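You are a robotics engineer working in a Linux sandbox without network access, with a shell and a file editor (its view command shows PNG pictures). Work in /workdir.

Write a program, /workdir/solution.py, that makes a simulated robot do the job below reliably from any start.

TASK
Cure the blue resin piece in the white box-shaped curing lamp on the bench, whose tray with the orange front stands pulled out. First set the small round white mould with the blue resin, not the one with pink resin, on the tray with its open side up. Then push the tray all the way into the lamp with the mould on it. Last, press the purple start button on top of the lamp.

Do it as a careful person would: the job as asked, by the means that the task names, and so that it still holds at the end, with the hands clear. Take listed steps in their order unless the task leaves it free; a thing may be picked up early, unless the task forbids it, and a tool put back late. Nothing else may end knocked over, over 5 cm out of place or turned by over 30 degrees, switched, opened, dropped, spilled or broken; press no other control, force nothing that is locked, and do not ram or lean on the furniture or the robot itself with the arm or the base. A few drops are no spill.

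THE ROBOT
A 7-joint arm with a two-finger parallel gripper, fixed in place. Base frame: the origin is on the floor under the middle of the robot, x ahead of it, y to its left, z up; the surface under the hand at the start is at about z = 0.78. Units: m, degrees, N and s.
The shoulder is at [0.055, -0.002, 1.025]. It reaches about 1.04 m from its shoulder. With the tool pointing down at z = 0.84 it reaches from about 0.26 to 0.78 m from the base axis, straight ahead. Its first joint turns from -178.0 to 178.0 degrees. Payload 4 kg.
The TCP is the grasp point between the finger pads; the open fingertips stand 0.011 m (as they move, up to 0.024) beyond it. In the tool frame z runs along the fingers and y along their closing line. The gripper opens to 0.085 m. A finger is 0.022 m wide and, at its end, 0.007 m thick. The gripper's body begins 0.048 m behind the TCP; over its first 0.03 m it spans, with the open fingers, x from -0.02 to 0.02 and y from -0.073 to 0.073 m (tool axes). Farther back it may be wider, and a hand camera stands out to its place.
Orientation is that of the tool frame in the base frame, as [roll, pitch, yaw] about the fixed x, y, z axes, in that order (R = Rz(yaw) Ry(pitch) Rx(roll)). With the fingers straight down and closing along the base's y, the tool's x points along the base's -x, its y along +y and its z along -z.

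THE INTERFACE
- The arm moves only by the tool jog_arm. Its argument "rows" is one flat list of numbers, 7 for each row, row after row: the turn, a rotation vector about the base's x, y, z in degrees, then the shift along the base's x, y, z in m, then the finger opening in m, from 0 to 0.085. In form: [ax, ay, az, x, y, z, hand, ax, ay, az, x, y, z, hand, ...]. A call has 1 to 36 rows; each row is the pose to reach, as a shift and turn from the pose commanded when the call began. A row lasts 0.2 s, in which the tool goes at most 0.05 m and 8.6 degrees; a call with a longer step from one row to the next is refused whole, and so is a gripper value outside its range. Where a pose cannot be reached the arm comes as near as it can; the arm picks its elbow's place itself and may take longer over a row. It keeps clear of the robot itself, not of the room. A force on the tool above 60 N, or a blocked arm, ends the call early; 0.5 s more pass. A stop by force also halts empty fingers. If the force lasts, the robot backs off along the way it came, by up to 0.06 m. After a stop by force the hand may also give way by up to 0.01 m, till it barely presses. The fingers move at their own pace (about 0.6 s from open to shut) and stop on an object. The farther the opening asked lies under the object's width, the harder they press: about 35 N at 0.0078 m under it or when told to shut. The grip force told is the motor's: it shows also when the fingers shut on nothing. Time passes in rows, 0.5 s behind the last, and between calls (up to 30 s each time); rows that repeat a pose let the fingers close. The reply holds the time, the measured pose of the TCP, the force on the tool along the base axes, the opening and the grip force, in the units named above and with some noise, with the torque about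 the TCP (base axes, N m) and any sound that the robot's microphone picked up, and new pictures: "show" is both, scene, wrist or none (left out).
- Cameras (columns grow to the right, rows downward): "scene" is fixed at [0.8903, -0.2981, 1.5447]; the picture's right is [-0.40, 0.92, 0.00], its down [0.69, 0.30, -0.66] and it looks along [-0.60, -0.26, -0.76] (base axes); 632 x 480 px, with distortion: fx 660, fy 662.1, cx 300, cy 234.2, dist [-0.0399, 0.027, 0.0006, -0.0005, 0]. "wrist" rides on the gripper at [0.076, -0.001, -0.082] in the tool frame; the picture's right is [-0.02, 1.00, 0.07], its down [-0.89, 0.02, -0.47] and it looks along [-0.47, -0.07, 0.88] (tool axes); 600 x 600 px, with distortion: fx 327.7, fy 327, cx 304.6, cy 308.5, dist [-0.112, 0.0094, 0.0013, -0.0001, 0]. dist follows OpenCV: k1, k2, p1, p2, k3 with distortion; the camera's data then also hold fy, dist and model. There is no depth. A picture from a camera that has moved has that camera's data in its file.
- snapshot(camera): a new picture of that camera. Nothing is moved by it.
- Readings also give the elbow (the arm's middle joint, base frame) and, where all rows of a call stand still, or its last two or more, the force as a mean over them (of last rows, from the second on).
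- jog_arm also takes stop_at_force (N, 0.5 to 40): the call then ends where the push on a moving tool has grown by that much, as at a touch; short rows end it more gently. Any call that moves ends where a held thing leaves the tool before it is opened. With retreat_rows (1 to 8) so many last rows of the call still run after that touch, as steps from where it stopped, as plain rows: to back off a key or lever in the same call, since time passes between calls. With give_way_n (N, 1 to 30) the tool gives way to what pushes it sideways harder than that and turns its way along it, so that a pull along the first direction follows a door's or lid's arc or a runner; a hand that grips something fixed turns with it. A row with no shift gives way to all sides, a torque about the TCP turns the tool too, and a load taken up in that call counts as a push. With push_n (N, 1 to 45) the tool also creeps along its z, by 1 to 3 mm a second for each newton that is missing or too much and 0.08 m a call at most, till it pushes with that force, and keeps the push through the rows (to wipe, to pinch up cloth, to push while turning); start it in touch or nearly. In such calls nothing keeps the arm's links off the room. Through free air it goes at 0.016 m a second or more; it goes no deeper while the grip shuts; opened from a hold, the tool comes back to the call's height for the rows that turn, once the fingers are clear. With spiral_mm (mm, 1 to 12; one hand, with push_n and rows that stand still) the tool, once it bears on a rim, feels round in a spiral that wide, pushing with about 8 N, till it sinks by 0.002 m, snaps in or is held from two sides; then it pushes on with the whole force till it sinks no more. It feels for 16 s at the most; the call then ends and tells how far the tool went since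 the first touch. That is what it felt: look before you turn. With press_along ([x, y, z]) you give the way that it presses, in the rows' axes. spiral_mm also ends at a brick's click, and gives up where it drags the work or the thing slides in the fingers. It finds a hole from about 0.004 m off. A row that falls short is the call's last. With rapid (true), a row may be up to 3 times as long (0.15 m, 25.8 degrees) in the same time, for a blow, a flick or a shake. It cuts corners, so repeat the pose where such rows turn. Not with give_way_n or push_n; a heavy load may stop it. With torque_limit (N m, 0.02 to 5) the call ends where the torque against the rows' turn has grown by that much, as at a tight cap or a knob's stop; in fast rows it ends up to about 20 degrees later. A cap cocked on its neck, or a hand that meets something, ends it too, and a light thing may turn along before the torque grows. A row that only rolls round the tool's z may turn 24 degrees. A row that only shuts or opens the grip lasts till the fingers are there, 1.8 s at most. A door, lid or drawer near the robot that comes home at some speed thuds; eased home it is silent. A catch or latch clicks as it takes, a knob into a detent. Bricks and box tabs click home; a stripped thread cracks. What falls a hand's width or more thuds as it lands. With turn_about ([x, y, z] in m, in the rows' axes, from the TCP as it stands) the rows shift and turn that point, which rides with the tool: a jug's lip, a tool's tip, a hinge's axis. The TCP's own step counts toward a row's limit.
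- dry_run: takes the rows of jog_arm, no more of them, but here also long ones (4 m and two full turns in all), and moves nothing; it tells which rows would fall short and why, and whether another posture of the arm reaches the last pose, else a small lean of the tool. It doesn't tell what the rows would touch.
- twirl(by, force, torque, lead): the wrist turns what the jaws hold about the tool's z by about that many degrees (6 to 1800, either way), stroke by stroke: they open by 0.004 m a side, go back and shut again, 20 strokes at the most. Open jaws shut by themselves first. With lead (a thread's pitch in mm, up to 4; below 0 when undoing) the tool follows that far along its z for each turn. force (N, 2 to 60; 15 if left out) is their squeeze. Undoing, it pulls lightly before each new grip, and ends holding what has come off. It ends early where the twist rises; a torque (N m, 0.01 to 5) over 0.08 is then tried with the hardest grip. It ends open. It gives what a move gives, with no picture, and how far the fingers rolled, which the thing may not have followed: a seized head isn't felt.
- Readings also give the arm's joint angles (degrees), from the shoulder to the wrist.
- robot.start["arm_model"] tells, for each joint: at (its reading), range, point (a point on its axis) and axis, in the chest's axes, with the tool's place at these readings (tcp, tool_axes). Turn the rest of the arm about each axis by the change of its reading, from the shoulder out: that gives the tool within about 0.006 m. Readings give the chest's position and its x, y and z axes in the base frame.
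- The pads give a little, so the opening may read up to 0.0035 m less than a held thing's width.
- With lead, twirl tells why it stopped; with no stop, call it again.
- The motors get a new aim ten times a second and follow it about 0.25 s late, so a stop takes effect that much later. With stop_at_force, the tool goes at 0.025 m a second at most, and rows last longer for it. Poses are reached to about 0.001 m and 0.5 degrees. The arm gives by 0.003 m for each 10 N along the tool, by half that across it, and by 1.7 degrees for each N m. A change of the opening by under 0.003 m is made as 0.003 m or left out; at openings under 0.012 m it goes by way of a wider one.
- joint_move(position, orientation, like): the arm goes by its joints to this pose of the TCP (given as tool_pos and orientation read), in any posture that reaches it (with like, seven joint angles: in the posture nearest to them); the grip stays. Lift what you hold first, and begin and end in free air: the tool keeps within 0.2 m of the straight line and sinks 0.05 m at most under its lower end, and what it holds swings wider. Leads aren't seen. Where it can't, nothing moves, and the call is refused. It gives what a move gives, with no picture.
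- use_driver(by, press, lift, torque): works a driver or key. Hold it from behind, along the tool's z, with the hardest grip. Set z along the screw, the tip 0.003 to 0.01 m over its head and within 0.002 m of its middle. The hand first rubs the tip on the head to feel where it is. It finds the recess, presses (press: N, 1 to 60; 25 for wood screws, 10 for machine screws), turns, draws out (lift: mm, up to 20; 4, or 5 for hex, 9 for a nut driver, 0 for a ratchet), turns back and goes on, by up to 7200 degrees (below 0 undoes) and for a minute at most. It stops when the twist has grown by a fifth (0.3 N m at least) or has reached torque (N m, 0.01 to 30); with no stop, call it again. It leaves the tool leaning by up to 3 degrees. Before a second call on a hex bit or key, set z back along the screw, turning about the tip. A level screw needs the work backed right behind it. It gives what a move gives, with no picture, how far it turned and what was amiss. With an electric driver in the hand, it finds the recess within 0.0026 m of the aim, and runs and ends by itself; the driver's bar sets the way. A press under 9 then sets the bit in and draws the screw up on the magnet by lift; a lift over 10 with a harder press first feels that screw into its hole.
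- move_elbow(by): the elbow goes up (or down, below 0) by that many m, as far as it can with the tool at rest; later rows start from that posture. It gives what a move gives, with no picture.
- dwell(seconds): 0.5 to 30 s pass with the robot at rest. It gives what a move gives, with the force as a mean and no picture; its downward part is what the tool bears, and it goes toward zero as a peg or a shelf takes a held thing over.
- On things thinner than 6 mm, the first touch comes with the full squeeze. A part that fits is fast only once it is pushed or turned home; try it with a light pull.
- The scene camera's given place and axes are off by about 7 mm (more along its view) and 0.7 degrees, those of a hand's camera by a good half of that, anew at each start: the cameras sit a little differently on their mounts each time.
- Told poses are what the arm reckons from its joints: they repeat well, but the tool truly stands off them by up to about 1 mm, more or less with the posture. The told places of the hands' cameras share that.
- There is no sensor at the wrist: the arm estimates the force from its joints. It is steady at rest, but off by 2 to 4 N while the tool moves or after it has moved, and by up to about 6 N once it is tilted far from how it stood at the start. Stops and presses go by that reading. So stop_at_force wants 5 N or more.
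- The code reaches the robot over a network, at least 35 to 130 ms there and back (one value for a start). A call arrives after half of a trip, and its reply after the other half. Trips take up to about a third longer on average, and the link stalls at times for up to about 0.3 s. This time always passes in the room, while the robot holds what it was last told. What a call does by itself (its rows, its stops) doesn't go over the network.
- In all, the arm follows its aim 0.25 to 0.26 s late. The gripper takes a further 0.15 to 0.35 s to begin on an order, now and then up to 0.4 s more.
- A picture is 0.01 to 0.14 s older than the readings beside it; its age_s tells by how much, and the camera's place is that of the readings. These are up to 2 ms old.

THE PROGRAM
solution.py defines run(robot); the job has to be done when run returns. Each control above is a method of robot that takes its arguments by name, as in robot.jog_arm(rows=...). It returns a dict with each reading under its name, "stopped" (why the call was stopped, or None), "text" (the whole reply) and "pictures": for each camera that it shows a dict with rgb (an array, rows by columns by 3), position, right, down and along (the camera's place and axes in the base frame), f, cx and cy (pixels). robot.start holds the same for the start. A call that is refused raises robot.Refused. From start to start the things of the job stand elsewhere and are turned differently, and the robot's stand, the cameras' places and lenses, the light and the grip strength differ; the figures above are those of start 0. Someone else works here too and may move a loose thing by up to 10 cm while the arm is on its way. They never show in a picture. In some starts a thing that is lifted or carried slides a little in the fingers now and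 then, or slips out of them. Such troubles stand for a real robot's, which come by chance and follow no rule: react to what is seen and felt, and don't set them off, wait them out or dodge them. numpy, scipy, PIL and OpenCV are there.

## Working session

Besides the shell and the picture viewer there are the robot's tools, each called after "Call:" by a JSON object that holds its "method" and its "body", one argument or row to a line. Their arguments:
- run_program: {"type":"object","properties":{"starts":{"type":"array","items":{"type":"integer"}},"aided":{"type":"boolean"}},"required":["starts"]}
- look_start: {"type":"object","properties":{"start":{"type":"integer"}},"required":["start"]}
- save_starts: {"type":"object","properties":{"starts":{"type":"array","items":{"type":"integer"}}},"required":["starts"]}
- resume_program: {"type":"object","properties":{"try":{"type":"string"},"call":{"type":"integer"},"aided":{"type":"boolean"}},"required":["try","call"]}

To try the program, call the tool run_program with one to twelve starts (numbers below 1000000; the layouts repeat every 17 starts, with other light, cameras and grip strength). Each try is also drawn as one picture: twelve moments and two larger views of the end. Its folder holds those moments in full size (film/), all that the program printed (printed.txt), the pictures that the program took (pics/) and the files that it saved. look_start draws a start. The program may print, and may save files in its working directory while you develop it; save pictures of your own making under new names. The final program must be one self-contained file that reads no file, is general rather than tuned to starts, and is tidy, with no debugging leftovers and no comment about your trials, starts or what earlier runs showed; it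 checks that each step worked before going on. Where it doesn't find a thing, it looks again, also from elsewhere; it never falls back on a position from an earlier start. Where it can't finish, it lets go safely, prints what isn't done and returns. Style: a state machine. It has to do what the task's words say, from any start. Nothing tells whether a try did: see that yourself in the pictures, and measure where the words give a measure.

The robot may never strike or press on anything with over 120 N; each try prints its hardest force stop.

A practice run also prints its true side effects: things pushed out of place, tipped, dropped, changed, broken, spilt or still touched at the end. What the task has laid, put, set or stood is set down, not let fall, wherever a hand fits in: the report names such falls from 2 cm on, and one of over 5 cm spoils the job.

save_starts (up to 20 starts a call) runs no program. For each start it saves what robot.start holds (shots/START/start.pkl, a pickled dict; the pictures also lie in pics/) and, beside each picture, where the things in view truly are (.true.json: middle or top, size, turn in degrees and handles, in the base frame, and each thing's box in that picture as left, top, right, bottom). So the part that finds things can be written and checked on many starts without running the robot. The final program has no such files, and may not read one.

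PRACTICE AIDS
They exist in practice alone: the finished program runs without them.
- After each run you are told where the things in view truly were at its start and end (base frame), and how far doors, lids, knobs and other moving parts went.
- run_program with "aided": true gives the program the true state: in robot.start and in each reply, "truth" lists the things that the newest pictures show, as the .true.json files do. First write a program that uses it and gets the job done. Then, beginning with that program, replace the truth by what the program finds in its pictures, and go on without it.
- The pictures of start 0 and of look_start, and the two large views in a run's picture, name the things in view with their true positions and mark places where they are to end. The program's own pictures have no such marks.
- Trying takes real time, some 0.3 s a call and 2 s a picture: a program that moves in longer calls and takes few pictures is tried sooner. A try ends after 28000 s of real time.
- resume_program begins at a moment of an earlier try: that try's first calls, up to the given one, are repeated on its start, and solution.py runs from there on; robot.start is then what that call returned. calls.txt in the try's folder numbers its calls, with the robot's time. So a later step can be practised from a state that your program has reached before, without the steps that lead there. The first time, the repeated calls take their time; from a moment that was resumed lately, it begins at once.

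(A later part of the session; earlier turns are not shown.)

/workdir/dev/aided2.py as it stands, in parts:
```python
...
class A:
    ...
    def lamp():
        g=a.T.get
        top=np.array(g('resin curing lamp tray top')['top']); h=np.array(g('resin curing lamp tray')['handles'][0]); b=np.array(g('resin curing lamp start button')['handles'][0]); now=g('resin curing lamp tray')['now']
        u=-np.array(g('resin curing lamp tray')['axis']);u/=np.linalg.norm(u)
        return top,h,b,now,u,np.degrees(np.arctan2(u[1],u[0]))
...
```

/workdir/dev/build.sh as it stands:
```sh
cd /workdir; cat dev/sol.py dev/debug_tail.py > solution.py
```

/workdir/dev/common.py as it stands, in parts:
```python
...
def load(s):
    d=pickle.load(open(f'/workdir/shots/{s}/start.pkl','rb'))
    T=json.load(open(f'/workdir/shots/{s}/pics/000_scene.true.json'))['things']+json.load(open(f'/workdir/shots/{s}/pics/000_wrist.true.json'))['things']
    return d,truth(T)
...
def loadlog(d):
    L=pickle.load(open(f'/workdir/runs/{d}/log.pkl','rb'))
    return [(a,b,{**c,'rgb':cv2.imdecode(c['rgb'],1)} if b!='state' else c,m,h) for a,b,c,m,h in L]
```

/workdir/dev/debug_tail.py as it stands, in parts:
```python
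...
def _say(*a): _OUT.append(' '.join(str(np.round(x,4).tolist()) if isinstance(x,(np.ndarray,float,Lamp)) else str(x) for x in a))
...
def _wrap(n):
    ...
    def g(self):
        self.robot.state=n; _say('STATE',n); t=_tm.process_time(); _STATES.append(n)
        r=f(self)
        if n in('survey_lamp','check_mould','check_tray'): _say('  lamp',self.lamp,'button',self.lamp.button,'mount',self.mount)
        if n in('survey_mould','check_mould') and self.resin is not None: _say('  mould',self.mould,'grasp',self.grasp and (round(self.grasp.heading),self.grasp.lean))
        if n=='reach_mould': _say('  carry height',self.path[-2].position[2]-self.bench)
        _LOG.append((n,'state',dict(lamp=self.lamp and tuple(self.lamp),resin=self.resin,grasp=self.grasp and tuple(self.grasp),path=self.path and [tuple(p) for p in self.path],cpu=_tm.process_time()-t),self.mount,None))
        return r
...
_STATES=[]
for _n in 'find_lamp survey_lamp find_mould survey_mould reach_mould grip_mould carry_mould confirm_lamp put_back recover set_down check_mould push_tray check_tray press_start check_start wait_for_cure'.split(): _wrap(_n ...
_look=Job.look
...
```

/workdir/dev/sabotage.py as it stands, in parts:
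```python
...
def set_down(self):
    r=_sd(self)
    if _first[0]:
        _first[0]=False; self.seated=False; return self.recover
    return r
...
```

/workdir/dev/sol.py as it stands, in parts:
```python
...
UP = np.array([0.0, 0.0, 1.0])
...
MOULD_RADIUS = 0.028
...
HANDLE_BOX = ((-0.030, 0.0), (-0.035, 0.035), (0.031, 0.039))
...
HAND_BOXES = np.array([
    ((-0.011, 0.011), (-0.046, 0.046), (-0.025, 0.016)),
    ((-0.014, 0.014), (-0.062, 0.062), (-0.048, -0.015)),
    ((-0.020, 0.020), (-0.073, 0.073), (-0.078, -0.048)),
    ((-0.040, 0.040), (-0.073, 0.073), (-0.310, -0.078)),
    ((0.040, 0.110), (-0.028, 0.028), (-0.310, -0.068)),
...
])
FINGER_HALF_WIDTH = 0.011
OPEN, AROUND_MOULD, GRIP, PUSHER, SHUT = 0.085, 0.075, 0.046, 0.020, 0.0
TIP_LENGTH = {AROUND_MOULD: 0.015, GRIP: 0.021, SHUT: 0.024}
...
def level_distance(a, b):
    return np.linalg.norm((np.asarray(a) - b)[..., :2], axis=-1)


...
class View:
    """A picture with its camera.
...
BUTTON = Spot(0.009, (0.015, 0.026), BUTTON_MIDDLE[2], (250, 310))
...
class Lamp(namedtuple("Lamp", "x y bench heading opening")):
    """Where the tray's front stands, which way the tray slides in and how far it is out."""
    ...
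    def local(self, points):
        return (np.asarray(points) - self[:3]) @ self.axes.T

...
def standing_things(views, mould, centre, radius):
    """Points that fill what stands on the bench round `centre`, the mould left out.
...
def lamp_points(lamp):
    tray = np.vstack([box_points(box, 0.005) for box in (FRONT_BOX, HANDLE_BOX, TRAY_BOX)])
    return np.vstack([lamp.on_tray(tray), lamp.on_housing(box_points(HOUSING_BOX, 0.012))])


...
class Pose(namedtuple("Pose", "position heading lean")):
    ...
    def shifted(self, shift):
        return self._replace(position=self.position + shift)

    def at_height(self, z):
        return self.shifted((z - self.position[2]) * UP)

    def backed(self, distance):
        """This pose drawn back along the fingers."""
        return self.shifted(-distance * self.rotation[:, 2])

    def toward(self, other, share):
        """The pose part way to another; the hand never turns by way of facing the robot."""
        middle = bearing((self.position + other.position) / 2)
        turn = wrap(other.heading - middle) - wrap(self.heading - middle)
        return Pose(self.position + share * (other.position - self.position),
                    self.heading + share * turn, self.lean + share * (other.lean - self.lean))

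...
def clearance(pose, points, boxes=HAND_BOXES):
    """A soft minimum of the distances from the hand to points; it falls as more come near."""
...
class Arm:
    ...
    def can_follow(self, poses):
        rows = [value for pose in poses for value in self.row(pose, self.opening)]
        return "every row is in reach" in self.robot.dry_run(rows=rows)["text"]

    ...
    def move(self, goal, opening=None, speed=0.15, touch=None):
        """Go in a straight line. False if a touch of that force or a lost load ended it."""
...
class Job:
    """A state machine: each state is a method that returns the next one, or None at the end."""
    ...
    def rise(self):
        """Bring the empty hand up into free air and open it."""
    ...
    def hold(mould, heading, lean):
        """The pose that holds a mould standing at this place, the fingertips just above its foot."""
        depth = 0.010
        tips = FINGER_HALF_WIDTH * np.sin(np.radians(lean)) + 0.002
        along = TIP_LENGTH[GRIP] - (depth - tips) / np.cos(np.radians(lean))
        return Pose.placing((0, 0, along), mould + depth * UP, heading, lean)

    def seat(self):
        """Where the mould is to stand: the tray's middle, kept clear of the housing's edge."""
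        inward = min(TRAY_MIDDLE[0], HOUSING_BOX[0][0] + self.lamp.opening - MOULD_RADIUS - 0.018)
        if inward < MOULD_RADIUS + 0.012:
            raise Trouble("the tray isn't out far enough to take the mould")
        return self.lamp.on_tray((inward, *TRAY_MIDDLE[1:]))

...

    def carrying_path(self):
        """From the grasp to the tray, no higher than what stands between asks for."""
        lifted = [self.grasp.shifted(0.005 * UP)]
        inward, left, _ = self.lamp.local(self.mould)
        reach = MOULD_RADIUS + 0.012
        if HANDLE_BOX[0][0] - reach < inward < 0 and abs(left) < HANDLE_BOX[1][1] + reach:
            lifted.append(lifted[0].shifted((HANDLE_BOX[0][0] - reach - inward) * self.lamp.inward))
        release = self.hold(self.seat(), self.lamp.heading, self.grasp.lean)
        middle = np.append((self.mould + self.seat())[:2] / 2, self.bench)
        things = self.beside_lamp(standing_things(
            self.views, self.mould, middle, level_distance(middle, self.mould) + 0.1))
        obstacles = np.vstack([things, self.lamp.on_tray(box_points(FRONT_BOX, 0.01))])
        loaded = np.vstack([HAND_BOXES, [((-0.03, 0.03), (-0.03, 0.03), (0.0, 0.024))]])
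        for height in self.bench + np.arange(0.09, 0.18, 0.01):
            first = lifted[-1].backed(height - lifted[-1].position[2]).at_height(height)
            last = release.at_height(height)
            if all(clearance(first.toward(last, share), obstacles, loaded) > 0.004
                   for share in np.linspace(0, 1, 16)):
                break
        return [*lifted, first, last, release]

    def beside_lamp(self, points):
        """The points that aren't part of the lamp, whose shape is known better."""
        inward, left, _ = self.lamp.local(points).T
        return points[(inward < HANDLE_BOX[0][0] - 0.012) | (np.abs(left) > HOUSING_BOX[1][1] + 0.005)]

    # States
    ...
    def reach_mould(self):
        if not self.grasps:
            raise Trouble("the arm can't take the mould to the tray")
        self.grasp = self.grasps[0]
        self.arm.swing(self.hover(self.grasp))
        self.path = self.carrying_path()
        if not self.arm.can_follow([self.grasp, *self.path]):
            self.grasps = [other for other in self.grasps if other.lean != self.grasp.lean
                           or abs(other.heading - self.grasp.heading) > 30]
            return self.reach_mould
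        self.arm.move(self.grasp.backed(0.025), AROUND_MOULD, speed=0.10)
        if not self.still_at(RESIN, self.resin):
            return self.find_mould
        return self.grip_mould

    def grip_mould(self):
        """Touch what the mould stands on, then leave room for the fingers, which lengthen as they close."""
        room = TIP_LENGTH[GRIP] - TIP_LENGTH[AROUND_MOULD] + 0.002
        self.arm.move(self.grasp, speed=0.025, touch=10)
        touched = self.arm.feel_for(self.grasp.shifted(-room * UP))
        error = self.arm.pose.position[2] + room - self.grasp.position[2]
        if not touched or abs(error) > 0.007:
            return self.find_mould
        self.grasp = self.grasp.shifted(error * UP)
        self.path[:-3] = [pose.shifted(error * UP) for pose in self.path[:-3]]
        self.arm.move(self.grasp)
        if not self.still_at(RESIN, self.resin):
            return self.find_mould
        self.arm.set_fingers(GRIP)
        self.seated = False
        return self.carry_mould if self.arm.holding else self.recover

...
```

View /workdir/runs/012_start40/film.png

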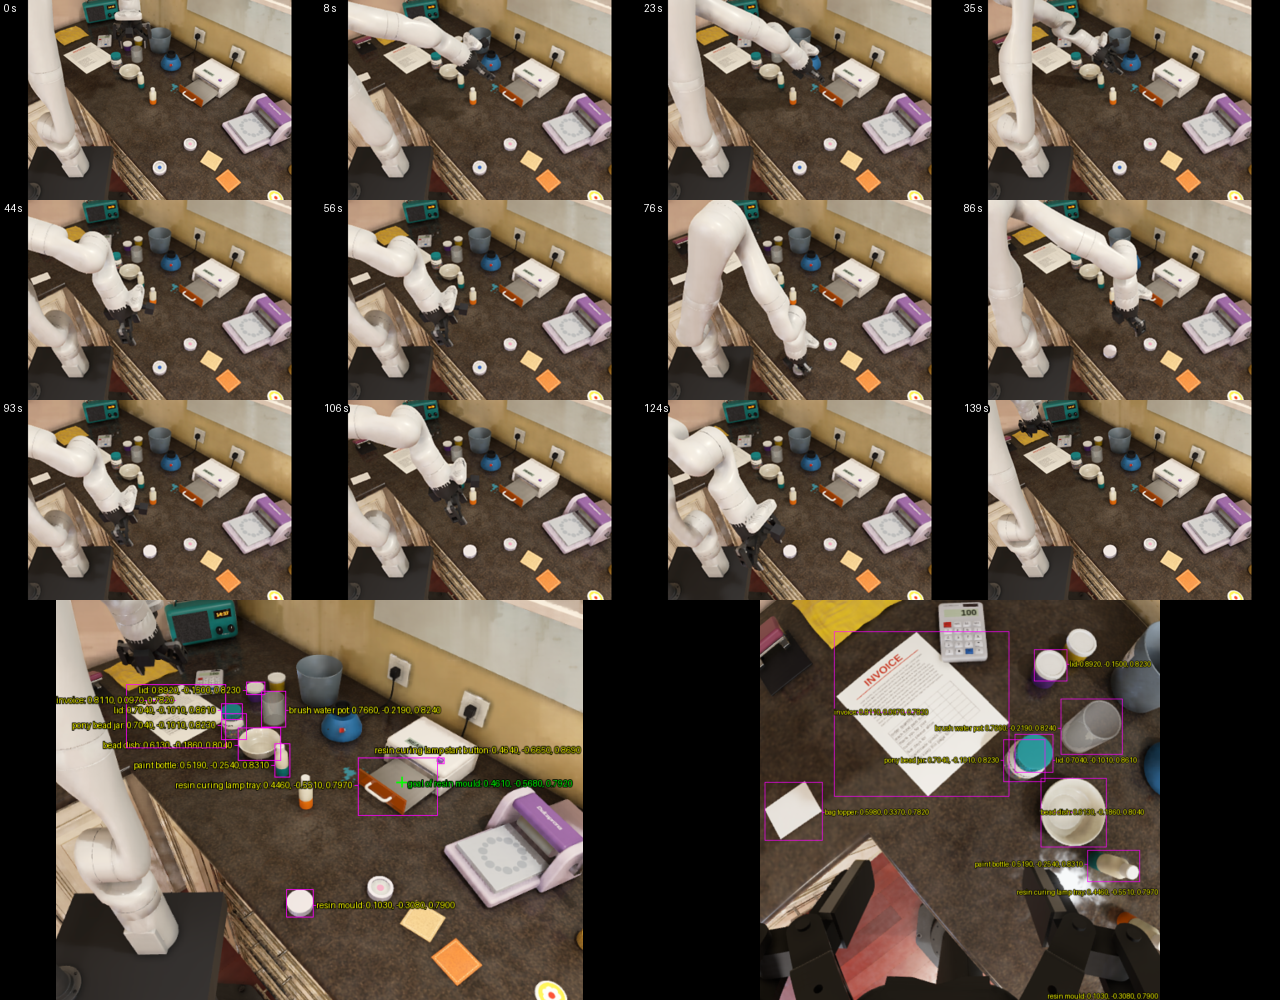

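```bash
cd /workdir && cp dev/sol.py dev/sol_v12.py && python - <<'EOF'
p='dev/sol.py'; s=open(p).read()
def rep(a,b):
    global s
    assert s.count(a)==1,(s.count(a),a)
    s=s.replace(a,b)
a=s.index('    def carrying_path(self):'); b=s.index('    def beside_lamp(self')
s=s[:a]+'''    def carrying_path(self):
        """From the grasp to the tray, rising wherever something stands in the way."""
        path = [self.grasp.shifted(0.005 * UP)]
        inward, left, _ = self.lamp.local(self.mould)
        reach = MOULD_RADIUS + 0.012
        if HANDLE_BOX[0][0] - reach < inward < 0 and abs(left) < HANDLE_BOX[1][1] + reach:
            path.append(path[0].shifted((HANDLE_BOX[0][0] - reach - inward) * self.lamp.inward))
        path.append(path[-1].backed(0.03))
        release = self.hold(self.seat(), self.lamp.heading, self.grasp.lean)

        middle = np.append((self.mould + self.seat())[:2] / 2, self.bench)
        things = standing_things(self.views, self.mould, middle, level_distance(middle, self.mould) + 0.1)
        obstacles = np.vstack([self.beside_lamp(things), lamp_points(self.lamp)])
        stations = [path[-1].toward(release, share) for share in np.linspace(0, 1, 25)]
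        height = path[-1].position[2]
        for here, ahead in zip(stations, stations[1:]):
            needed = height
            while (needed < self.bench + self.TRAVEL_HEIGHT - 0.02
                   and clearance(ahead.at_height(needed), obstacles, LOADED_HAND_BOXES) < 0.004):
                needed += 0.01
            if needed > height:
                path += [here.at_height(height), here.at_height(needed)]
            height = needed
        return [*path, release.at_height(max(height, self.bench + 0.09)), release]

'''+s[b:]
rep('''FINGER_HALF_WIDTH = 0.011
''','''LOADED_HAND_BOXES = np.vstack([HAND_BOXES, [((-0.03, 0.03), (-0.03, 0.03), (0.0, 0.024))]])
FINGER_HALF_WIDTH = 0.011
''')
rep('''        self.path = self.carrying_path()
        if not self.arm.can_follow([self.grasp, *self.path]):
            self.grasps = [other for other in self.grasps if other.lean != self.grasp.lean
                           or abs(other.heading - self.grasp.heading) > 30]
            return self.reach_mould
''','''        if not self.arm.can_follow([self.grasp, *self.carrying_path()]):
            return self.change_grasp
''')
rep('''    def grip_mould(self):
''','''    def change_grasp(self):
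        """This grasp is blocked or out of reach: strike off the ones like it."""
        _, heading, lean = self.grasp
        self.grasps = [other for other in self.grasps
                       if abs(other.heading - heading) + 2 * abs(other.lean - lean) > 25]
        self.rise()
        return self.reach_mould

    def grip_mould(self):
''')
rep('''        if not touched or abs(error) > 0.007:
            return self.find_mould
        self.grasp = self.grasp.shifted(error * UP)
        self.path[:-3] = [pose.shifted(error * UP) for pose in self.path[:-3]]
        self.arm.move(self.grasp)
''','''        if not touched:
            return self.find_mould
        if error > 0.004:
            return self.change_grasp
        self.grasp = self.grasp.shifted(error * UP)
        self.arm.move(self.grasp)
        self.path = self.carrying_path()
''')
open(p,'w').write(s)
p='dev/debug_tail.py'; s=open(p).read()
rep("        if n=='reach_mould': _say('  carry height',self.path[-2].position[2]-self.bench)\n","        if n=='grip_mould' and self.path: _say('  carry heights',np.array([p.position[2]-self.bench for p in self.path]).round(3))\n")
open(p,'w').write(s)
EOF
cat > dev/t9.py <<'EOF'
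from common import *
import sol,glob,time
from sol import *
for d in sorted(glob.glob('/workdir/runs/01[01]_*')):
    L=loadlog(d.split('/')[-1]); views=[]
    for a,b,c,m,h in L:
        if b=='wrist' and a in('find_lamp','survey_lamp','find_mould','survey_mould'): views.append((c,Pose(*h)))
        if b=='state' and a=='reach_mould':
            j=Job.__new__(Job); j.lamp=Lamp(*c['lamp']); j.bench=j.lamp.bench; j.resin=c['resin']; j.grasp=Pose(*c['grasp']); j.views=[View(p,m,h) for p,h in views]
            t=time.process_time(); P=j.carrying_path()
            print(d[-12:],'%.1fs'%(time.process_time()-t),' '.join('%d@%d'%(1000*(p.position[2]-j.bench),1000*level_distance(p.position,P[-1].position)) for p in P[1:-1:1]))
            break
EOF
cd dev; python t9.py
```

```text
010_start100 0.3s 59@265 59@154 79@154 79@143 89@143 89@110 99@110 99@66 109@66 109@0
010_start101 0.3s 62@326 62@149 72@149 72@136 82@136 82@122 92@122 92@95 102@95 102@0
010_start102 0.1s 32@144 60@152 60@152 70@152 70@133 80@133 80@120 90@120 90@89 100@89 100@50 110@50 110@0
010_start103 0.3s 59@340 59@156 79@156 79@127 89@127 89@113 99@113 99@0
010_start104 0.2s 61@223 61@157 71@157 71@139 81@139 81@120 91@120 91@92 101@92 101@0
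010_start105 0.2s 60@180 60@157 70@157 70@150 80@150 80@142 90@142 90@120 100@120 100@0
010_start106 0.5s 61@406 61@236 81@236 81@220 101@220 101@203 111@203 111@0
010_start107 0.5s 59@413 59@327 99@327 99@310 119@310 119@0
010_start108 0.7s 60@491 60@348 90@348 90@102 100@102 100@0
010_start109 0.5s 61@412 61@292 71@292 71@240 81@240 81@137 91@137 91@103 101@103 101@0
010_start110 0.4s 61@399 61@166 71@166 71@149 81@149 81@133 91@133 91@99 101@99 101@0
010_start111 0.5s 62@450 62@150 82@150 82@131 92@131 92@93 102@93 102@0
011_start101 0.3s 62@326 62@149 72@149 72@136 82@136 82@122 92@122 92@95 102@95 102@0
011_start112 0.2s 61@193 61@152 71@152 71@144 81@144 81@136 91@136 91@104 101@104 101@0
011_start113 0.2s 60@218 60@154 80@154 80@145 90@145 90@127 100@127 100@0
011_start114 0.4s 63@385 63@160 73@160 73@144 83@144 83@128 93@128 93@96 103@96 103@0
011_start115 0.4s 61@426 61@159 71@159 71@142 81@142 81@124 91@124 91@88 101@88 101@0
011_start116 0.6s 61@461 61@153 71@153 71@134 91@134 91@96 101@96 101@0
011_start117 0.3s 62@264 62@154 72@154 72@143 82@143 82@132 92@132 92@99 102@99 102@0
011_start118 0.3s 64@328 64@150 74@150 74@136 84@136 84@123 94@123 94@82 104@82 104@0
011_start119 0.1s 30@144 58@155 58@149 68@149 68@136 78@136 78@116 88@116 88@97 98@97 98@71 108@71 108@0
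011_start120 0.3s 60@340 60@156 80@156 80@127 90@127 90@99 100@99 100@0
011_start121 0.2s 63@223 63@148 73@148 73@139 83@139 83@121 93@121 93@83 103@83 103@0
s/011_start6 0.6s 62@488 62@162 82@162 82@142 92@142 92@101 102@101 102@0
```

```bash
cd /workdir && python - <<'EOF'
p='dev/sol.py'; s=open(p).read()
a=s.index('        stations = [path[-1].toward'); b=s.index('    def beside_lamp(self')
s=s[:a]+'''
        def is_free(pose):
            return clearance(pose, obstacles, LOADED_HAND_BOXES) > 0.004

        end = release.at_height(path[-1].position[2])
        ahead = [path[-1].toward(end, share) for share in np.linspace(0, 1, 25)]
        while len(ahead) > 1 and is_free(ahead[1]):
            del ahead[0]
        for height in self.bench + np.arange(0.09, 0.18, 0.01):
            if all(is_free(pose.at_height(height)) for pose in ahead):
                break
        return [*path, ahead[0], ahead[0].at_height(height), release.at_height(height), release]

'''+s[b:]
s=s.replace('"""From the grasp to the tray, rising wherever something stands in the way."""','"""From the grasp to the tray, no higher than what stands in the way asks for."""')
open(p,'w').write(s)
p='dev/debug_tail.py'; s=open(p).read()
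s=s.replace("reach_mould grip_mould carry_mould confirm_lamp put_back","reach_mould change_grasp grip_mould carry_mould confirm_lamp put_back")
open(p,'w').write(s)
EOF
sh dev/build.sh; cd dev; python t9.py | head -12
```

```text
010_start100 0.3s 59@265 59@154 109@154 109@0
010_start101 0.3s 62@326 62@149 99@149 99@0
010_start102 0.2s 32@144 60@152 60@152 109@152 109@0
010_start103 0.3s 59@340 59@156 99@156 99@0
010_start104 0.2s 61@223 61@157 99@157 99@0
010_start105 0.2s 60@180 60@157 99@157 99@0
010_start106 0.4s 61@406 61@236 109@236 109@0
010_start107 0.4s 59@413 59@327 120@327 120@0
010_start108 0.7s 60@491 60@348 99@348 99@0
010_start109 0.5s 61@412 61@292 109@292 109@0
010_start110 0.3s 61@399 61@166 99@166 99@0
010_start111 0.5s 62@450 62@150 99@150 99@0
```

Call:
{"method": "run_program", "body": {
  "starts": [40,42,100,114,122,123,124,125]
}}

```text
start 40: the program ran to its end; ended at 241 s after 109 calls; force stops 0; side effects: none; picture: runs/013_start40/film.png
truly, at the start (base frame, m): resin mould middle [0.027, -0.348, 0.79], turned 173.0 degrees; resin curing lamp tray top top [0.461, -0.568, 0.792], turned -139.0 degrees; resin curing lamp tray middle [0.446, -0.551, 0.797], slid to 0.1152 (shut 0.0, open 0.125); resin curing lamp start button middle [0.464, -0.665, 0.869], slid to -0.0 (shut 0.0, open 0.003); paint bottle middle [0.397, -0.32, 0.831], turned -49.0 degrees; paint bottle middle [0.519, -0.254, 0.831], turned -49.0 degrees; bead dish middle [0.613, -0.186, 0.804], turned -49.0 degrees; paint shaker power switch middle [0.648, -0.423, 0.829], turned to -0.0 degrees (shut 0.0, open 48.0); lid middle [0.704, -0.101, 0.861], turned -139.0 degrees
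truly, at the end (base frame, m): resin curing lamp tray middle [0.521, -0.639, 0.797], slid to 0.0 (shut 0.0, open 0.125); resin curing lamp start button middle [0.465, -0.665, 0.869], slid to -0.0 (shut 0.0, open 0.003); paint bottle middle [0.397, -0.32, 0.831], turned -49.0 degrees; resin curing lamp middle [0.543, -0.664, 0.824], turned -139.0 degrees; paint bottle middle [0.519, -0.254, 0.831], turned -49.0 degrees; paint shaker power switch middle [0.648, -0.423, 0.829], turned to -0.0 degrees (shut 0.0, open 48.0); resin mould middle [0.135, -0.482, 0.79], turned -49.0 degrees; paint shaker cup middle [0.709, -0.427, 0.859], turned to 0.0 degrees (shut 0.0, open 360.0); paint shaker middle [0.709, -0.427, 0.814], turned -139.0 degrees; embossing roller bed middle [0.194, -0.759, 0.82], slid to 0.0 (shut 0.0, open 0.175); leather patch middle [0.059, -0.563, 0.784], turned -38.0 degrees; stamping top drawer middle [0.227, -0.371, 0.644], slid to 0.0 (shut 0.0, open 0.39); bead dish middle [0.613, -0.186, 0.804], turned -49.0 degrees; resin curing lamp plug middle [0.652, -0.79, 0.892], turned -139.0 degrees; resin curing lamp cord middle [0.63, -0.765, 0.812]
truly, parts that move: resin curing lamp tray slides from 0 (shut) to 125 (open) mm: 115.2 at the start, -0 to 115.2 on the way, 0 at the end; resin curing lamp start button slides from 0 (shut) to 3 (open) mm: -0 at the start, -0 to 3 on the way, -0 at the end; paint shaker power switch turns from 0 (shut) to 48 (open) degrees: -0 at the start, -0 to -0 on the way, -0 at the end; stamping top drawer slides from 0 (shut) to 390 (open) mm: 0 at the start, 0 to 0 on the way, 0 at the end; embossing roller bed slides from 0 (shut) to 175 (open) mm: 0 at the start, 0 to 0 on the way, 0 at the end; embossing roller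 crank turns from 0 (shut) to 450 (open) degrees: 0 at the start, 0 to 0 on the way, 0 at the end; paint shaker cup turns from 0 (shut) to 360 (open) degrees: 0 at the start, 0 to 0 on the way, 0 at the end; stamping second drawer slides from 0 (shut) to 390 (open) mm: 0 at the start, 0 to 0 on the way, 0 at the end
Done: the mould is on the tray, the tray is in and the lamp was started.

start 42: the program ran to its end; ended at 230 s after 109 calls; force stops 0; side effects: none; picture: runs/013_start42/film.png
truly, at the start (base frame, m): resin mould middle [0.194, -0.385, 0.787], turned -93.0 degrees; resin curing lamp tray top top [0.575, -0.489, 0.789], turned -130.0 degrees; resin curing lamp tray middle [0.557, -0.474, 0.794], slid to 0.125 (shut 0.0, open 0.125); resin curing lamp start button middle [0.602, -0.59, 0.866], slid to -0.0 (shut 0.0, open 0.003)
truly, at the end (base frame, m): resin curing lamp tray middle [0.655, -0.556, 0.794], slid to 0.0 (shut 0.0, open 0.125); resin curing lamp start button middle [0.603, -0.591, 0.866], slid to -0.0 (shut 0.0, open 0.003); paint bottle middle [0.506, -0.285, 0.828], turned -36.0 degrees; resin mould middle [0.336, -0.537, 0.787], turned -40.0 degrees; resin curing lamp middle [0.68, -0.577, 0.821], turned -130.0 degrees; paint bottle middle [0.59, -0.175, 0.828], turned -40.0 degrees; paint shaker power switch middle [0.745, -0.322, 0.825], turned to -0.0 degrees (shut 0.0, open 48.0); leather patch middle [0.28, -0.611, 0.78], turned -28.0 degrees; paint shaker cup middle [0.805, -0.316, 0.855], turned to 0.0 degrees (shut 0.0, open 360.0); paint shaker middle [0.805, -0.316, 0.811], turned -130.0 degrees; embossing roller bed middle [0.371, -0.775, 0.817], slid to 0.0 (shut 0.0, open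 0.175); resin curing lamp plug middle [0.806, -0.683, 0.889], turned -130.0 degrees; bead dish middle [0.672, -0.094, 0.799], turned -40.0 degrees; resin curing lamp cord middle [0.782, -0.663, 0.809]
truly, parts that move: resin curing lamp tray slides from 0 (shut) to 125 (open) mm: 125 at the start, -0 to 125 on the way, 0 at the end; resin curing lamp start button slides from 0 (shut) to 3 (open) mm: -0 at the start, -0 to 3 on the way, -0 at the end; stamping top drawer slides from 0 (shut) to 390 (open) mm: 0 at the start, 0 to 0 on the way, 0 at the end; paint shaker power switch turns from 0 (shut) to 48 (open) degrees: -0 at the start, -0 to -0 on the way, -0 at the end; embossing roller bed slides from 0 (shut) to 175 (open) mm: 0 at the start, 0 to 0 on the way, 0 at the end; embossing roller crank turns from 0 (shut) to 450 (open) degrees: 0 at the start, 0 to 0 on the way, 0 at the end; paint shaker cup turns from 0 (shut) to 360 (open) degrees: 0 at the start, 0 to 0 on the way, 0 at the end
Done: the mould is on the tray, the tray is in and the lamp was started.

start 100: the program ran to its end; ended at 227 s after 106 calls; force stops 0; side effects: none; picture: runs/013_start100/film.png
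truly, at the start (base frame, m): resin mould middle [0.224, -0.52, 0.795], turned 145.0 degrees; resin curing lamp tray top top [0.457, -0.637, 0.797], turned -141.0 degrees; resin curing lamp tray middle [0.443, -0.619, 0.803], slid to 0.125 (shut 0.0, open 0.125); resin curing lamp start button middle [0.465, -0.741, 0.875], slid to -0.0 (shut 0.0, open 0.003); paint bottle middle [0.466, -0.342, 0.836], turned -87.0 degrees; paint bottle middle [0.548, -0.341, 0.836], turned -72.0 degrees; bead dish middle [0.626, -0.267, 0.809], turned -51.0 degrees; lid middle [0.72, -0.184, 0.866], turned -141.0 degrees; pony bead jar middle [0.72, -0.184, 0.829], turned -141.0 degrees
truly, at the end (base frame, m): resin curing lamp tray middle [0.524, -0.718, 0.803], slid to 0.0 (shut 0.0, open 0.125); resin curing lamp start button middle [0.466, -0.743, 0.875], slid to -0.0 (shut 0.0, open 0.003); paint bottle middle [0.466, -0.342, 0.836], turned -87.0 degrees; paint bottle middle [0.548, -0.341, 0.836], turned -72.0 degrees; resin mould middle [0.161, -0.634, 0.795], turned -51.0 degrees; resin curing lamp middle [0.544, -0.744, 0.83], turned -141.0 degrees; paint shaker power switch middle [0.655, -0.504, 0.834], turned to -0.0 degrees (shut 0.0, open 48.0); paint shaker cup middle [0.715, -0.51, 0.864], turned to 0.0 degrees (shut 0.0, open 360.0); paint shaker middle [0.715, -0.51, 0.82], turned -141.0 degrees; leather patch middle [0.083, -0.713, 0.789], turned -40.0 degrees; bead dish middle [0.626, -0.267, 0.809], turned -51.0 degrees; resin curing lamp plug middle [0.648, -0.871, 0.898], turned -141.0 degrees
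truly, parts that move: resin curing lamp tray slides from 0 (shut) to 125 (open) mm: 125 at the start, -0 to 125 on the way, 0 at the end; resin curing lamp start button slides from 0 (shut) to 3 (open) mm: -0 at the start, -0 to 3 on the way, -0 at the end; paint shaker power switch turns from 0 (shut) to 48 (open) degrees: -0 at the start, -0 to -0 on the way, -0 at the end; paint shaker cup turns from 0 (shut) to 360 (open) degrees: 0 at the start, 0 to 0 on the way, 0 at the end; embossing roller bed slides from 0 (shut) to 175 (open) mm: 0 at the start, 0 to 0 on the way, 0 at the end; embossing roller crank turns from 0 (shut) to 450 (open) degrees: 0 at the start, 0 to 0 on the way, 0 at the end
Done: the mould is on the tray, the tray is in and the lamp was started.

start 114: the program ran to its end; ended at 235 s after 109 calls; force stops 0; side effects: none; picture: runs/013_start114/film.png
truly, at the start (base frame, m): resin mould middle [0.081, -0.443, 0.787], turned 134.0 degrees; resin curing lamp tray top top [0.413, -0.63, 0.789], turned -140.0 degrees; resin curing lamp tray middle [0.398, -0.612, 0.794], slid to 0.1146 (shut 0.0, open 0.125); resin curing lamp start button middle [0.414, -0.726, 0.866], slid to -0.0 (shut 0.0, open 0.003); resin mould middle [0.101, -0.629, 0.787], turned -50.0 degrees; leather patch middle [0.024, -0.708, 0.781], turned -39.0 degrees
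truly, at the end (base frame, m): resin curing lamp tray middle [0.473, -0.702, 0.794], slid to 0.0 (shut 0.0, open 0.125); resin curing lamp start button middle [0.416, -0.727, 0.866], slid to -0.0 (shut 0.0, open 0.003); paint bottle middle [0.394, -0.314, 0.828], turned -29.0 degrees; resin curing lamp middle [0.494, -0.727, 0.821], turned -140.0 degrees; paint bottle middle [0.48, -0.34, 0.828], turned -58.0 degrees; resin mould middle [0.101, -0.629, 0.787], turned -50.0 degrees; paint shaker power switch middle [0.603, -0.487, 0.825], turned to -0.0 degrees (shut 0.0, open 48.0); paint shaker cup middle [0.663, -0.493, 0.856], turned to 0.0 degrees (shut 0.0, open 360.0); paint shaker middle [0.663, -0.493, 0.811], turned -140.0 degrees; leather patch middle [0.024, -0.708, 0.781], turned -39.0 degrees; resin curing lamp plug middle [0.599, -0.854, 0.889], turned -140.0 degrees; bead dish middle [0.572, -0.25, 0.799], turned -50.0 degrees; resin curing lamp cord middle [0.579, -0.83, 0.809]; embossing roller bed middle [0.093, -0.87, 0.817], slid to 0.0 (shut 0.0, open 0.175)
truly, parts that move: resin curing lamp tray slides from 0 (shut) to 125 (open) mm: 114.6 at the start, -0 to 114.6 on the way, 0 at the end; resin curing lamp start button slides from 0 (shut) to 3 (open) mm: -0 at the start, -0 to 3 on the way, -0 at the end; paint shaker power switch turns from 0 (shut) to 48 (open) degrees: -0 at the start, -0 to -0 on the way, -0 at the end; stamping top drawer slides from 0 (shut) to 390 (open) mm: 0 at the start, 0 to 0 on the way, 0 at the end; embossing roller bed slides from 0 (shut) to 175 (open) mm: 0 at the start, 0 to 0 on the way, 0 at the end; embossing roller crank turns from 0 (shut) to 450 (open) degrees: 0 at the start, 0 to 0 on the way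, 0 at the end; paint shaker cup turns from 0 (shut) to 360 (open) degrees: 0 at the start, 0 to 0 on the way, 0 at the end
Done: the mould is on the tray, the tray is in and the lamp was started.

start 122: the program ran to its end; ended at 233 s after 106 calls; force stops 0; side effects: none; picture: runs/013_start122/film.png
truly, at the start (base frame, m): resin mould middle [0.441, -0.398, 0.791], turned 51.0 degrees; resin curing lamp tray top top [0.487, -0.584, 0.793], turned -135.0 degrees; resin curing lamp tray middle [0.471, -0.568, 0.798], slid to 0.1165 (shut 0.0, open 0.125); resin curing lamp start button middle [0.499, -0.681, 0.87], slid to -0.0 (shut 0.0, open 0.003); paint bottle middle [0.504, -0.206, 0.832], turned -31.0 degrees; paint bottle middle [0.424, -0.327, 0.832], turned -91.0 degrees; bead dish middle [0.611, -0.193, 0.802], turned -45.0 degrees; lid middle [0.696, -0.101, 0.862], turned -135.0 degrees; pony bead jar middle [0.696, -0.101, 0.824], turned -135.0 degrees; paint shaker power switch middle [0.664, -0.426, 0.829], turned to -0.0 degrees (shut 0.0, open 48.0); brush water pot middle [0.767, -0.214, 0.826], turned -45.0 degrees; paint shaker cup middle [0.725, -0.426, 0.859], turned to 0.0 degrees (shut 0.0, open 360.0); paint shaker middle [0.725, -0.426, 0.815], turned -135.0 degrees
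truly, at the end (base frame, m): resin curing lamp tray middle [0.555, -0.652, 0.798], slid to 0.0 (shut 0.0, open 0.125); resin curing lamp start button middle [0.501, -0.682, 0.87], slid to -0.0 (shut 0.0, open 0.003); paint bottle middle [0.424, -0.327, 0.832], turned -91.0 degrees; resin mould middle [0.236, -0.602, 0.791], turned -45.0 degrees; resin curing lamp middle [0.579, -0.676, 0.825], turned -135.0 degrees; paint shaker power switch middle [0.664, -0.426, 0.829], turned to -0.0 degrees (shut 0.0, open 48.0); paint bottle middle [0.504, -0.206, 0.832], turned -31.0 degrees; leather patch middle [0.167, -0.688, 0.784], turned -34.0 degrees; paint shaker cup middle [0.725, -0.426, 0.859], turned to 0.0 degrees (shut 0.0, open 360.0); paint shaker middle [0.725, -0.426, 0.815], turned -135.0 degrees; embossing roller bed middle [0.25, -0.843, 0.821], slid to 0.0 (shut 0.0, open 0.175); bead dish middle [0.611, -0.193, 0.802], turned -45.0 degrees; resin curing lamp plug middle [0.695, -0.792, 0.893], turned -135.0 degrees
truly, parts that move: resin curing lamp tray slides from 0 (shut) to 125 (open) mm: 116.5 at the start, -0 to 116.5 on the way, 0 at the end; resin curing lamp start button slides from 0 (shut) to 3 (open) mm: -0 at the start, -0 to 3 on the way, -0 at the end; paint shaker power switch turns from 0 (shut) to 48 (open) degrees: -0 at the start, -0 to -0 on the way, -0 at the end; paint shaker cup turns from 0 (shut) to 360 (open) degrees: 0 at the start, 0 to 0 on the way, 0 at the end; embossing roller bed slides from 0 (shut) to 175 (open) mm: 0 at the start, 0 to 0 on the way, 0 at the end; embossing roller crank turns from 0 (shut) to 450 (open) degrees: 0 at the start, 0 to 0 on the way, 0 at the end
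Done: the mould is on the tray, the tray is in and the lamp was started.

start 123: the program ran to its end; ended at 245 s after 109 calls; force stops 0; side effects: none; picture: runs/013_start123/film.png
truly, at the start (base frame, m): resin mould middle [0.241, -0.192, 0.797], turned -94.0 degrees; resin curing lamp tray top top [0.468, -0.529, 0.799], turned -134.0 degrees; resin curing lamp tray middle [0.452, -0.513, 0.804], slid to 0.125 (shut 0.0, open 0.125); resin curing lamp start button middle [0.487, -0.631, 0.876], slid to -0.0 (shut 0.0, open 0.003); paint bottle middle [0.468, -0.201, 0.838], turned -3.0 degrees; paint bottle middle [0.447, -0.327, 0.838], turned -43.0 degrees; bead dish middle [0.595, -0.142, 0.81], turned -44.0 degrees; lid middle [0.679, -0.049, 0.868], turned -134.0 degrees; paint shaker power switch middle [0.65, -0.375, 0.835], turned to -0.0 degrees (shut 0.0, open 48.0); paint shaker cup middle [0.711, -0.374, 0.865], turned to 0.0 degrees (shut 0.0, open 360.0); pony bead jar middle [0.679, -0.049, 0.83], turned -134.0 degrees
truly, at the end (base frame, m): resin curing lamp tray middle [0.543, -0.601, 0.804], slid to 0.0 (shut 0.0, open 0.125); resin curing lamp start button middle [0.488, -0.632, 0.876], slid to -0.0 (shut 0.0, open 0.003); paint bottle middle [0.447, -0.327, 0.838], turned -43.0 degrees; resin curing lamp middle [0.566, -0.625, 0.831], turned -134.0 degrees; paint shaker power switch middle [0.65, -0.375, 0.835], turned to -0.0 degrees (shut 0.0, open 48.0); paint bottle middle [0.468, -0.201, 0.838], turned -3.0 degrees; resin mould middle [0.118, -0.452, 0.797], turned -44.0 degrees; paint shaker cup middle [0.711, -0.374, 0.865], turned to 0.0 degrees (shut 0.0, open 360.0); paint shaker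 middle [0.711, -0.374, 0.821], turned -134.0 degrees; embossing roller bed middle [0.134, -0.692, 0.827], slid to 0.0 (shut 0.0, open 0.175); embossing roller middle [0.202, -0.758, 0.851], turned -134.0 degrees; stamping top drawer middle [0.226, -0.359, 0.65], slid to 0.0 (shut 0.0, open 0.39); embossing roller crank middle [0.184, -0.778, 0.867], turned to 0.0 degrees (shut 0.0, open 450.0); resin curing lamp plug middle [0.684, -0.74, 0.899], turned -134.0 degrees; resin curing lamp cord middle [0.661, -0.718, 0.819]; bead dish middle [0.595, -0.142, 0.81], turned -44.0 degrees
truly, parts that move: resin curing lamp tray slides from 0 (shut) to 125 (open) mm: 125 at the start, -0 to 125 on the way, 0 at the end; resin curing lamp start button slides from 0 (shut) to 3 (open) mm: -0 at the start, -0 to 3 on the way, -0 at the end; paint shaker power switch turns from 0 (shut) to 48 (open) degrees: -0 at the start, -0 to -0 on the way, -0 at the end; paint shaker cup turns from 0 (shut) to 360 (open) degrees: 0 at the start, 0 to 0 on the way, 0 at the end; stamping top drawer slides from 0 (shut) to 390 (open) mm: 0 at the start, 0 to 0 on the way, 0 at the end; embossing roller bed slides from 0 (shut) to 175 (open) mm: 0 at the start, 0 to 0 on the way, 0 at the end; embossing roller crank turns from 0 (shut) to 450 (open) degrees: 0 at the start, 0 to 0 on the way, 0 at the end
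Done: the mould is on the tray, the tray is in and the lamp was started.

start 124: the program ran to its end; ended at 285 s after 142 calls; force stops 0; side effects: none; picture: runs/013_start124/film.png
truly, at the start (base frame, m): resin mould middle [0.372, -0.174, 0.796], turned -106.0 degrees; resin curing lamp tray top top [0.52, -0.554, 0.798], turned -130.0 degrees; resin curing lamp tray middle [0.502, -0.539, 0.803], slid to 0.1208 (shut 0.0, open 0.125); resin curing lamp start button middle [0.544, -0.651, 0.875], slid to -0.0 (shut 0.0, open 0.003); leather patch middle [0.248, -0.541, 0.79], turned -65.0 degrees; resin mould middle [0.336, -0.471, 0.796], turned -40.0 degrees; leather patch middle [0.196, -0.628, 0.79], turned -47.0 degrees; paint bottle middle [0.472, -0.259, 0.837], turned -47.0 degrees
truly, at the end (base frame, m): resin curing lamp tray middle [0.596, -0.617, 0.803], slid to 0.0 (shut 0.0, open 0.125); resin curing lamp start button middle [0.545, -0.652, 0.875], slid to -0.0 (shut 0.0, open 0.003); resin mould middle [0.336, -0.471, 0.796], turned -40.0 degrees; paint bottle middle [0.472, -0.259, 0.837], turned -47.0 degrees; leather patch middle [0.248, -0.541, 0.79], turned -65.0 degrees; embossing roller bed middle [0.37, -0.696, 0.826], slid to 0.0 (shut 0.0, open 0.175); paint bottle middle [0.529, -0.237, 0.837], turned -40.0 degrees; resin curing lamp middle [0.622, -0.638, 0.831], turned -130.0 degrees; paint shaker power switch middle [0.685, -0.382, 0.835], turned to -0.0 degrees (shut 0.0, open 48.0); leather patch middle [0.196, -0.628, 0.79], turned -47.0 degrees; embossing roller crank middle [0.395, -0.791, 0.866], turned to 0.0 degrees (shut 0.0, open 450.0); embossing roller middle [0.418, -0.777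, 0.851], turned -149.0 degrees; paint shaker cup middle [0.745, -0.377, 0.865], turned to 0.0 degrees (shut 0.0, open 360.0); paint shaker middle [0.745, -0.377, 0.821], turned -130.0 degrees; bead dish middle [0.61, -0.155, 0.808], turned -40.0 degrees
truly, parts that move: resin curing lamp tray slides from 0 (shut) to 125 (open) mm: 120.8 at the start, -0 to 120.8 on the way, 0 at the end; resin curing lamp start button slides from 0 (shut) to 3 (open) mm: -0 at the start, -0 to 2.7 on the way, -0 at the end; embossing roller bed slides from 0 (shut) to 175 (open) mm: 0 at the start, 0 to 0 on the way, 0 at the end; paint shaker power switch turns from 0 (shut) to 48 (open) degrees: -0 at the start, -0 to -0 on the way, -0 at the end; stamping top drawer slides from 0 (shut) to 390 (open) mm: 0 at the start, 0 to 0 on the way, 0 at the end; embossing roller crank turns from 0 (shut) to 450 (open) degrees: 0 at the start, 0 to 0 on the way, 0 at the end; paint shaker cup turns from 0 (shut) to 360 (open) degrees: 0 at the start, 0 to 0 on the way, 0 at the end
Done: the mould is on the tray, the tray is in and the lamp was started.
find_lamp survey_lamp find_mould survey_mould reach_mould grip_mould carry_mould recover find_mould survey_mould reach_mould grip_mould carry_mould confirm_lamp set_down check_mould push_tray check_tray press_start check_start wait_for_cure

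start 125: the program ran to its end; ended at 243 s after 109 calls; force stops 0; side effects: none; picture: runs/013_start125/film.png
truly, at the start (base frame, m): resin mould middle [0.027, -0.348, 0.79], turned 173.0 degrees; resin curing lamp tray top top [0.461, -0.568, 0.792], turned -139.0 degrees; resin curing lamp tray middle [0.446, -0.551, 0.797], slid to 0.1152 (shut 0.0, open 0.125); resin curing lamp start button middle [0.464, -0.665, 0.869], slid to -0.0 (shut 0.0, open 0.003); paint bottle middle [0.519, -0.254, 0.831], turned -49.0 degrees; paint bottle middle [0.397, -0.32, 0.831], turned -49.0 degrees; bead dish middle [0.613, -0.186, 0.804], turned -49.0 degrees; lid middle [0.704, -0.101, 0.861], turned -139.0 degrees; pony bead jar middle [0.704, -0.101, 0.823], turned -139.0 degrees
truly, at the end (base frame, m): resin curing lamp tray middle [0.521, -0.639, 0.797], slid to 0.0 (shut 0.0, open 0.125); resin curing lamp start button middle [0.465, -0.665, 0.869], slid to -0.0 (shut 0.0, open 0.003); paint bottle middle [0.397, -0.32, 0.831], turned -49.0 degrees; paint bottle middle [0.519, -0.254, 0.831], turned -49.0 degrees; resin curing lamp middle [0.543, -0.664, 0.824], turned -139.0 degrees; resin mould middle [0.135, -0.482, 0.79], turned -49.0 degrees; paint shaker power switch middle [0.648, -0.423, 0.829], turned to -0.0 degrees (shut 0.0, open 48.0); paint shaker cup middle [0.709, -0.427, 0.859], turned to 0.0 degrees (shut 0.0, open 360.0); paint shaker middle [0.709, -0.427, 0.814], turned -139.0 degrees; embossing roller bed middle [0.194, -0.759, 0.82], slid to 0.0 (shut 0.0, open 0.175); leather patch middle [0.059, -0.563, 0.784], turned -38.0 degrees; bead dish middle [0.613, -0.186, 0.804], turned -49.0 degrees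; resin curing lamp plug middle [0.652, -0.79, 0.892], turned -139.0 degrees; resin curing lamp cord middle [0.63, -0.765, 0.812]
truly, parts that move: resin curing lamp tray slides from 0 (shut) to 125 (open) mm: 115.2 at the start, -0 to 115.2 on the way, 0 at the end; resin curing lamp start button slides from 0 (shut) to 3 (open) mm: -0 at the start, -0 to 3 on the way, -0 at the end; paint shaker power switch turns from 0 (shut) to 48 (open) degrees: -0 at the start, -0 to -0 on the way, -0 at the end; paint shaker cup turns from 0 (shut) to 360 (open) degrees: 0 at the start, 0 to 0 on the way, 0 at the end; embossing roller bed slides from 0 (shut) to 175 (open) mm: 0 at the start, 0 to 0 on the way, 0 at the end; embossing roller crank turns from 0 (shut) to 450 (open) degrees: 0 at the start, 0 to 0 on the way, 0 at the end; stamping top drawer slides from 0 (shut) to 390 (open) mm: 0 at the start, 0 to 0 on the way, 0 at the end; stamping second drawer slides from 0 (shut) to 390 (open) mm: 0 at the start, 0 to 0 on the way, 0 at the end
Done: the mould is on the tray, the tray is in and the lamp was started.
```

```bash
cd /workdir && F='s/ \[[-0-9, ]*\] / /; s/: the .*//; s/jog_a//'; sed -n '/STATE carry_mould/,$p' runs/013_start124/out.txt | awk '/STATE recover/{exit} {print}' | sed "$F"; grep "  mould" runs/013_start124/out.txt; python - <<'EOF'
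import pickle,glob,re,numpy as np,sys
for d in sorted(glob.glob('runs/013_*')):
    L=pickle.load(open(d+'/log.pkl','rb'))
    st=[(a,c) for a,b,c,_,_ in L if b=='state']
    out=[]
    t=open(d+'/out.txt').read()
    for m,c in zip(re.findall(r'STATE set_down(.*?)(?=STATE)',t,re.S),[c for a,c in st if a=='set_down']):
        z=[float(x) for x in re.findall(r', (0\.\d+)\] F',m)][-1]
        out.append('setdown %.1f'%(1000*(z-c['path'][-1][0][2])))
    print(d[5:],out, re.findall(r'still BUTTON \S+ (\S+)',t), 'lamp shift', [np.round(1000*np.linalg.norm(np.subtract(a[1]['lamp'][:2],b[1]['lamp'][:2])),1) for a,b in zip(st,st[1:]) if b[0]=='check_mould'], 'final opening', [round(1000*c['lamp'][4],1) for a,c in st if a=='check_tray'])
EOF
```

```text
STATE carry_mould
    75.6 [0.3713, -0.1714, 0.8173] F [-1.4, 0.4, 0.5] w 0.0517 22.4   
    77.4 [0.3689, -0.165, 0.8471] F [0.3, 0.6, -2.7] w 0.0517 22.6   
    78.7 [0.39, -0.219, 0.8467] F [-1.9, 0.9, -0.9] w 0.0448 0.2 stopped in row 5
  mould [0.3723, -0.1739, 0.7906] grasp None
  mould [0.3872, -0.1841, 0.7904] grasp (-68, 12)
  mould [0.5195, -0.5537, 0.8007] grasp (-75, 12)
013_start100 ['setdown -2.0'] ['6.1587', '6.8219'] lamp shift [np.float64(0.5)] final opening [np.float64(-0.1)]
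013_start114 ['setdown -1.0'] ['3.0474', '5.4917'] lamp shift [np.float64(0.7)] final opening [np.float64(0.6)]
013_start122 ['setdown -0.8'] ['4.8766', '6.3118'] lamp shift [np.float64(0.5)] final opening [np.float64(0.8)]
013_start123 ['setdown -1.1'] ['4.8644', '6.973'] lamp shift [np.float64(0.4)] final opening [np.float64(0.4)]
013_start124 ['setdown -1.0'] ['4.3915', '6.5045'] lamp shift [np.float64(0.0)] final opening [np.float64(0.3)]
013_start125 ['setdown -1.7'] ['3.1805', '5.2858'] lamp shift [np.float64(0.6)] final opening [np.float64(0.5)]
013_start40 ['setdown -1.1'] ['4.0367', '6.9313'] lamp shift [np.float64(0.5)] final opening [np.float64(0.4)]
013_start42 ['setdown -0.1'] ['5.2784', '6.3492'] lamp shift [np.float64(0.8)] final opening [np.float64(0.3)]
```

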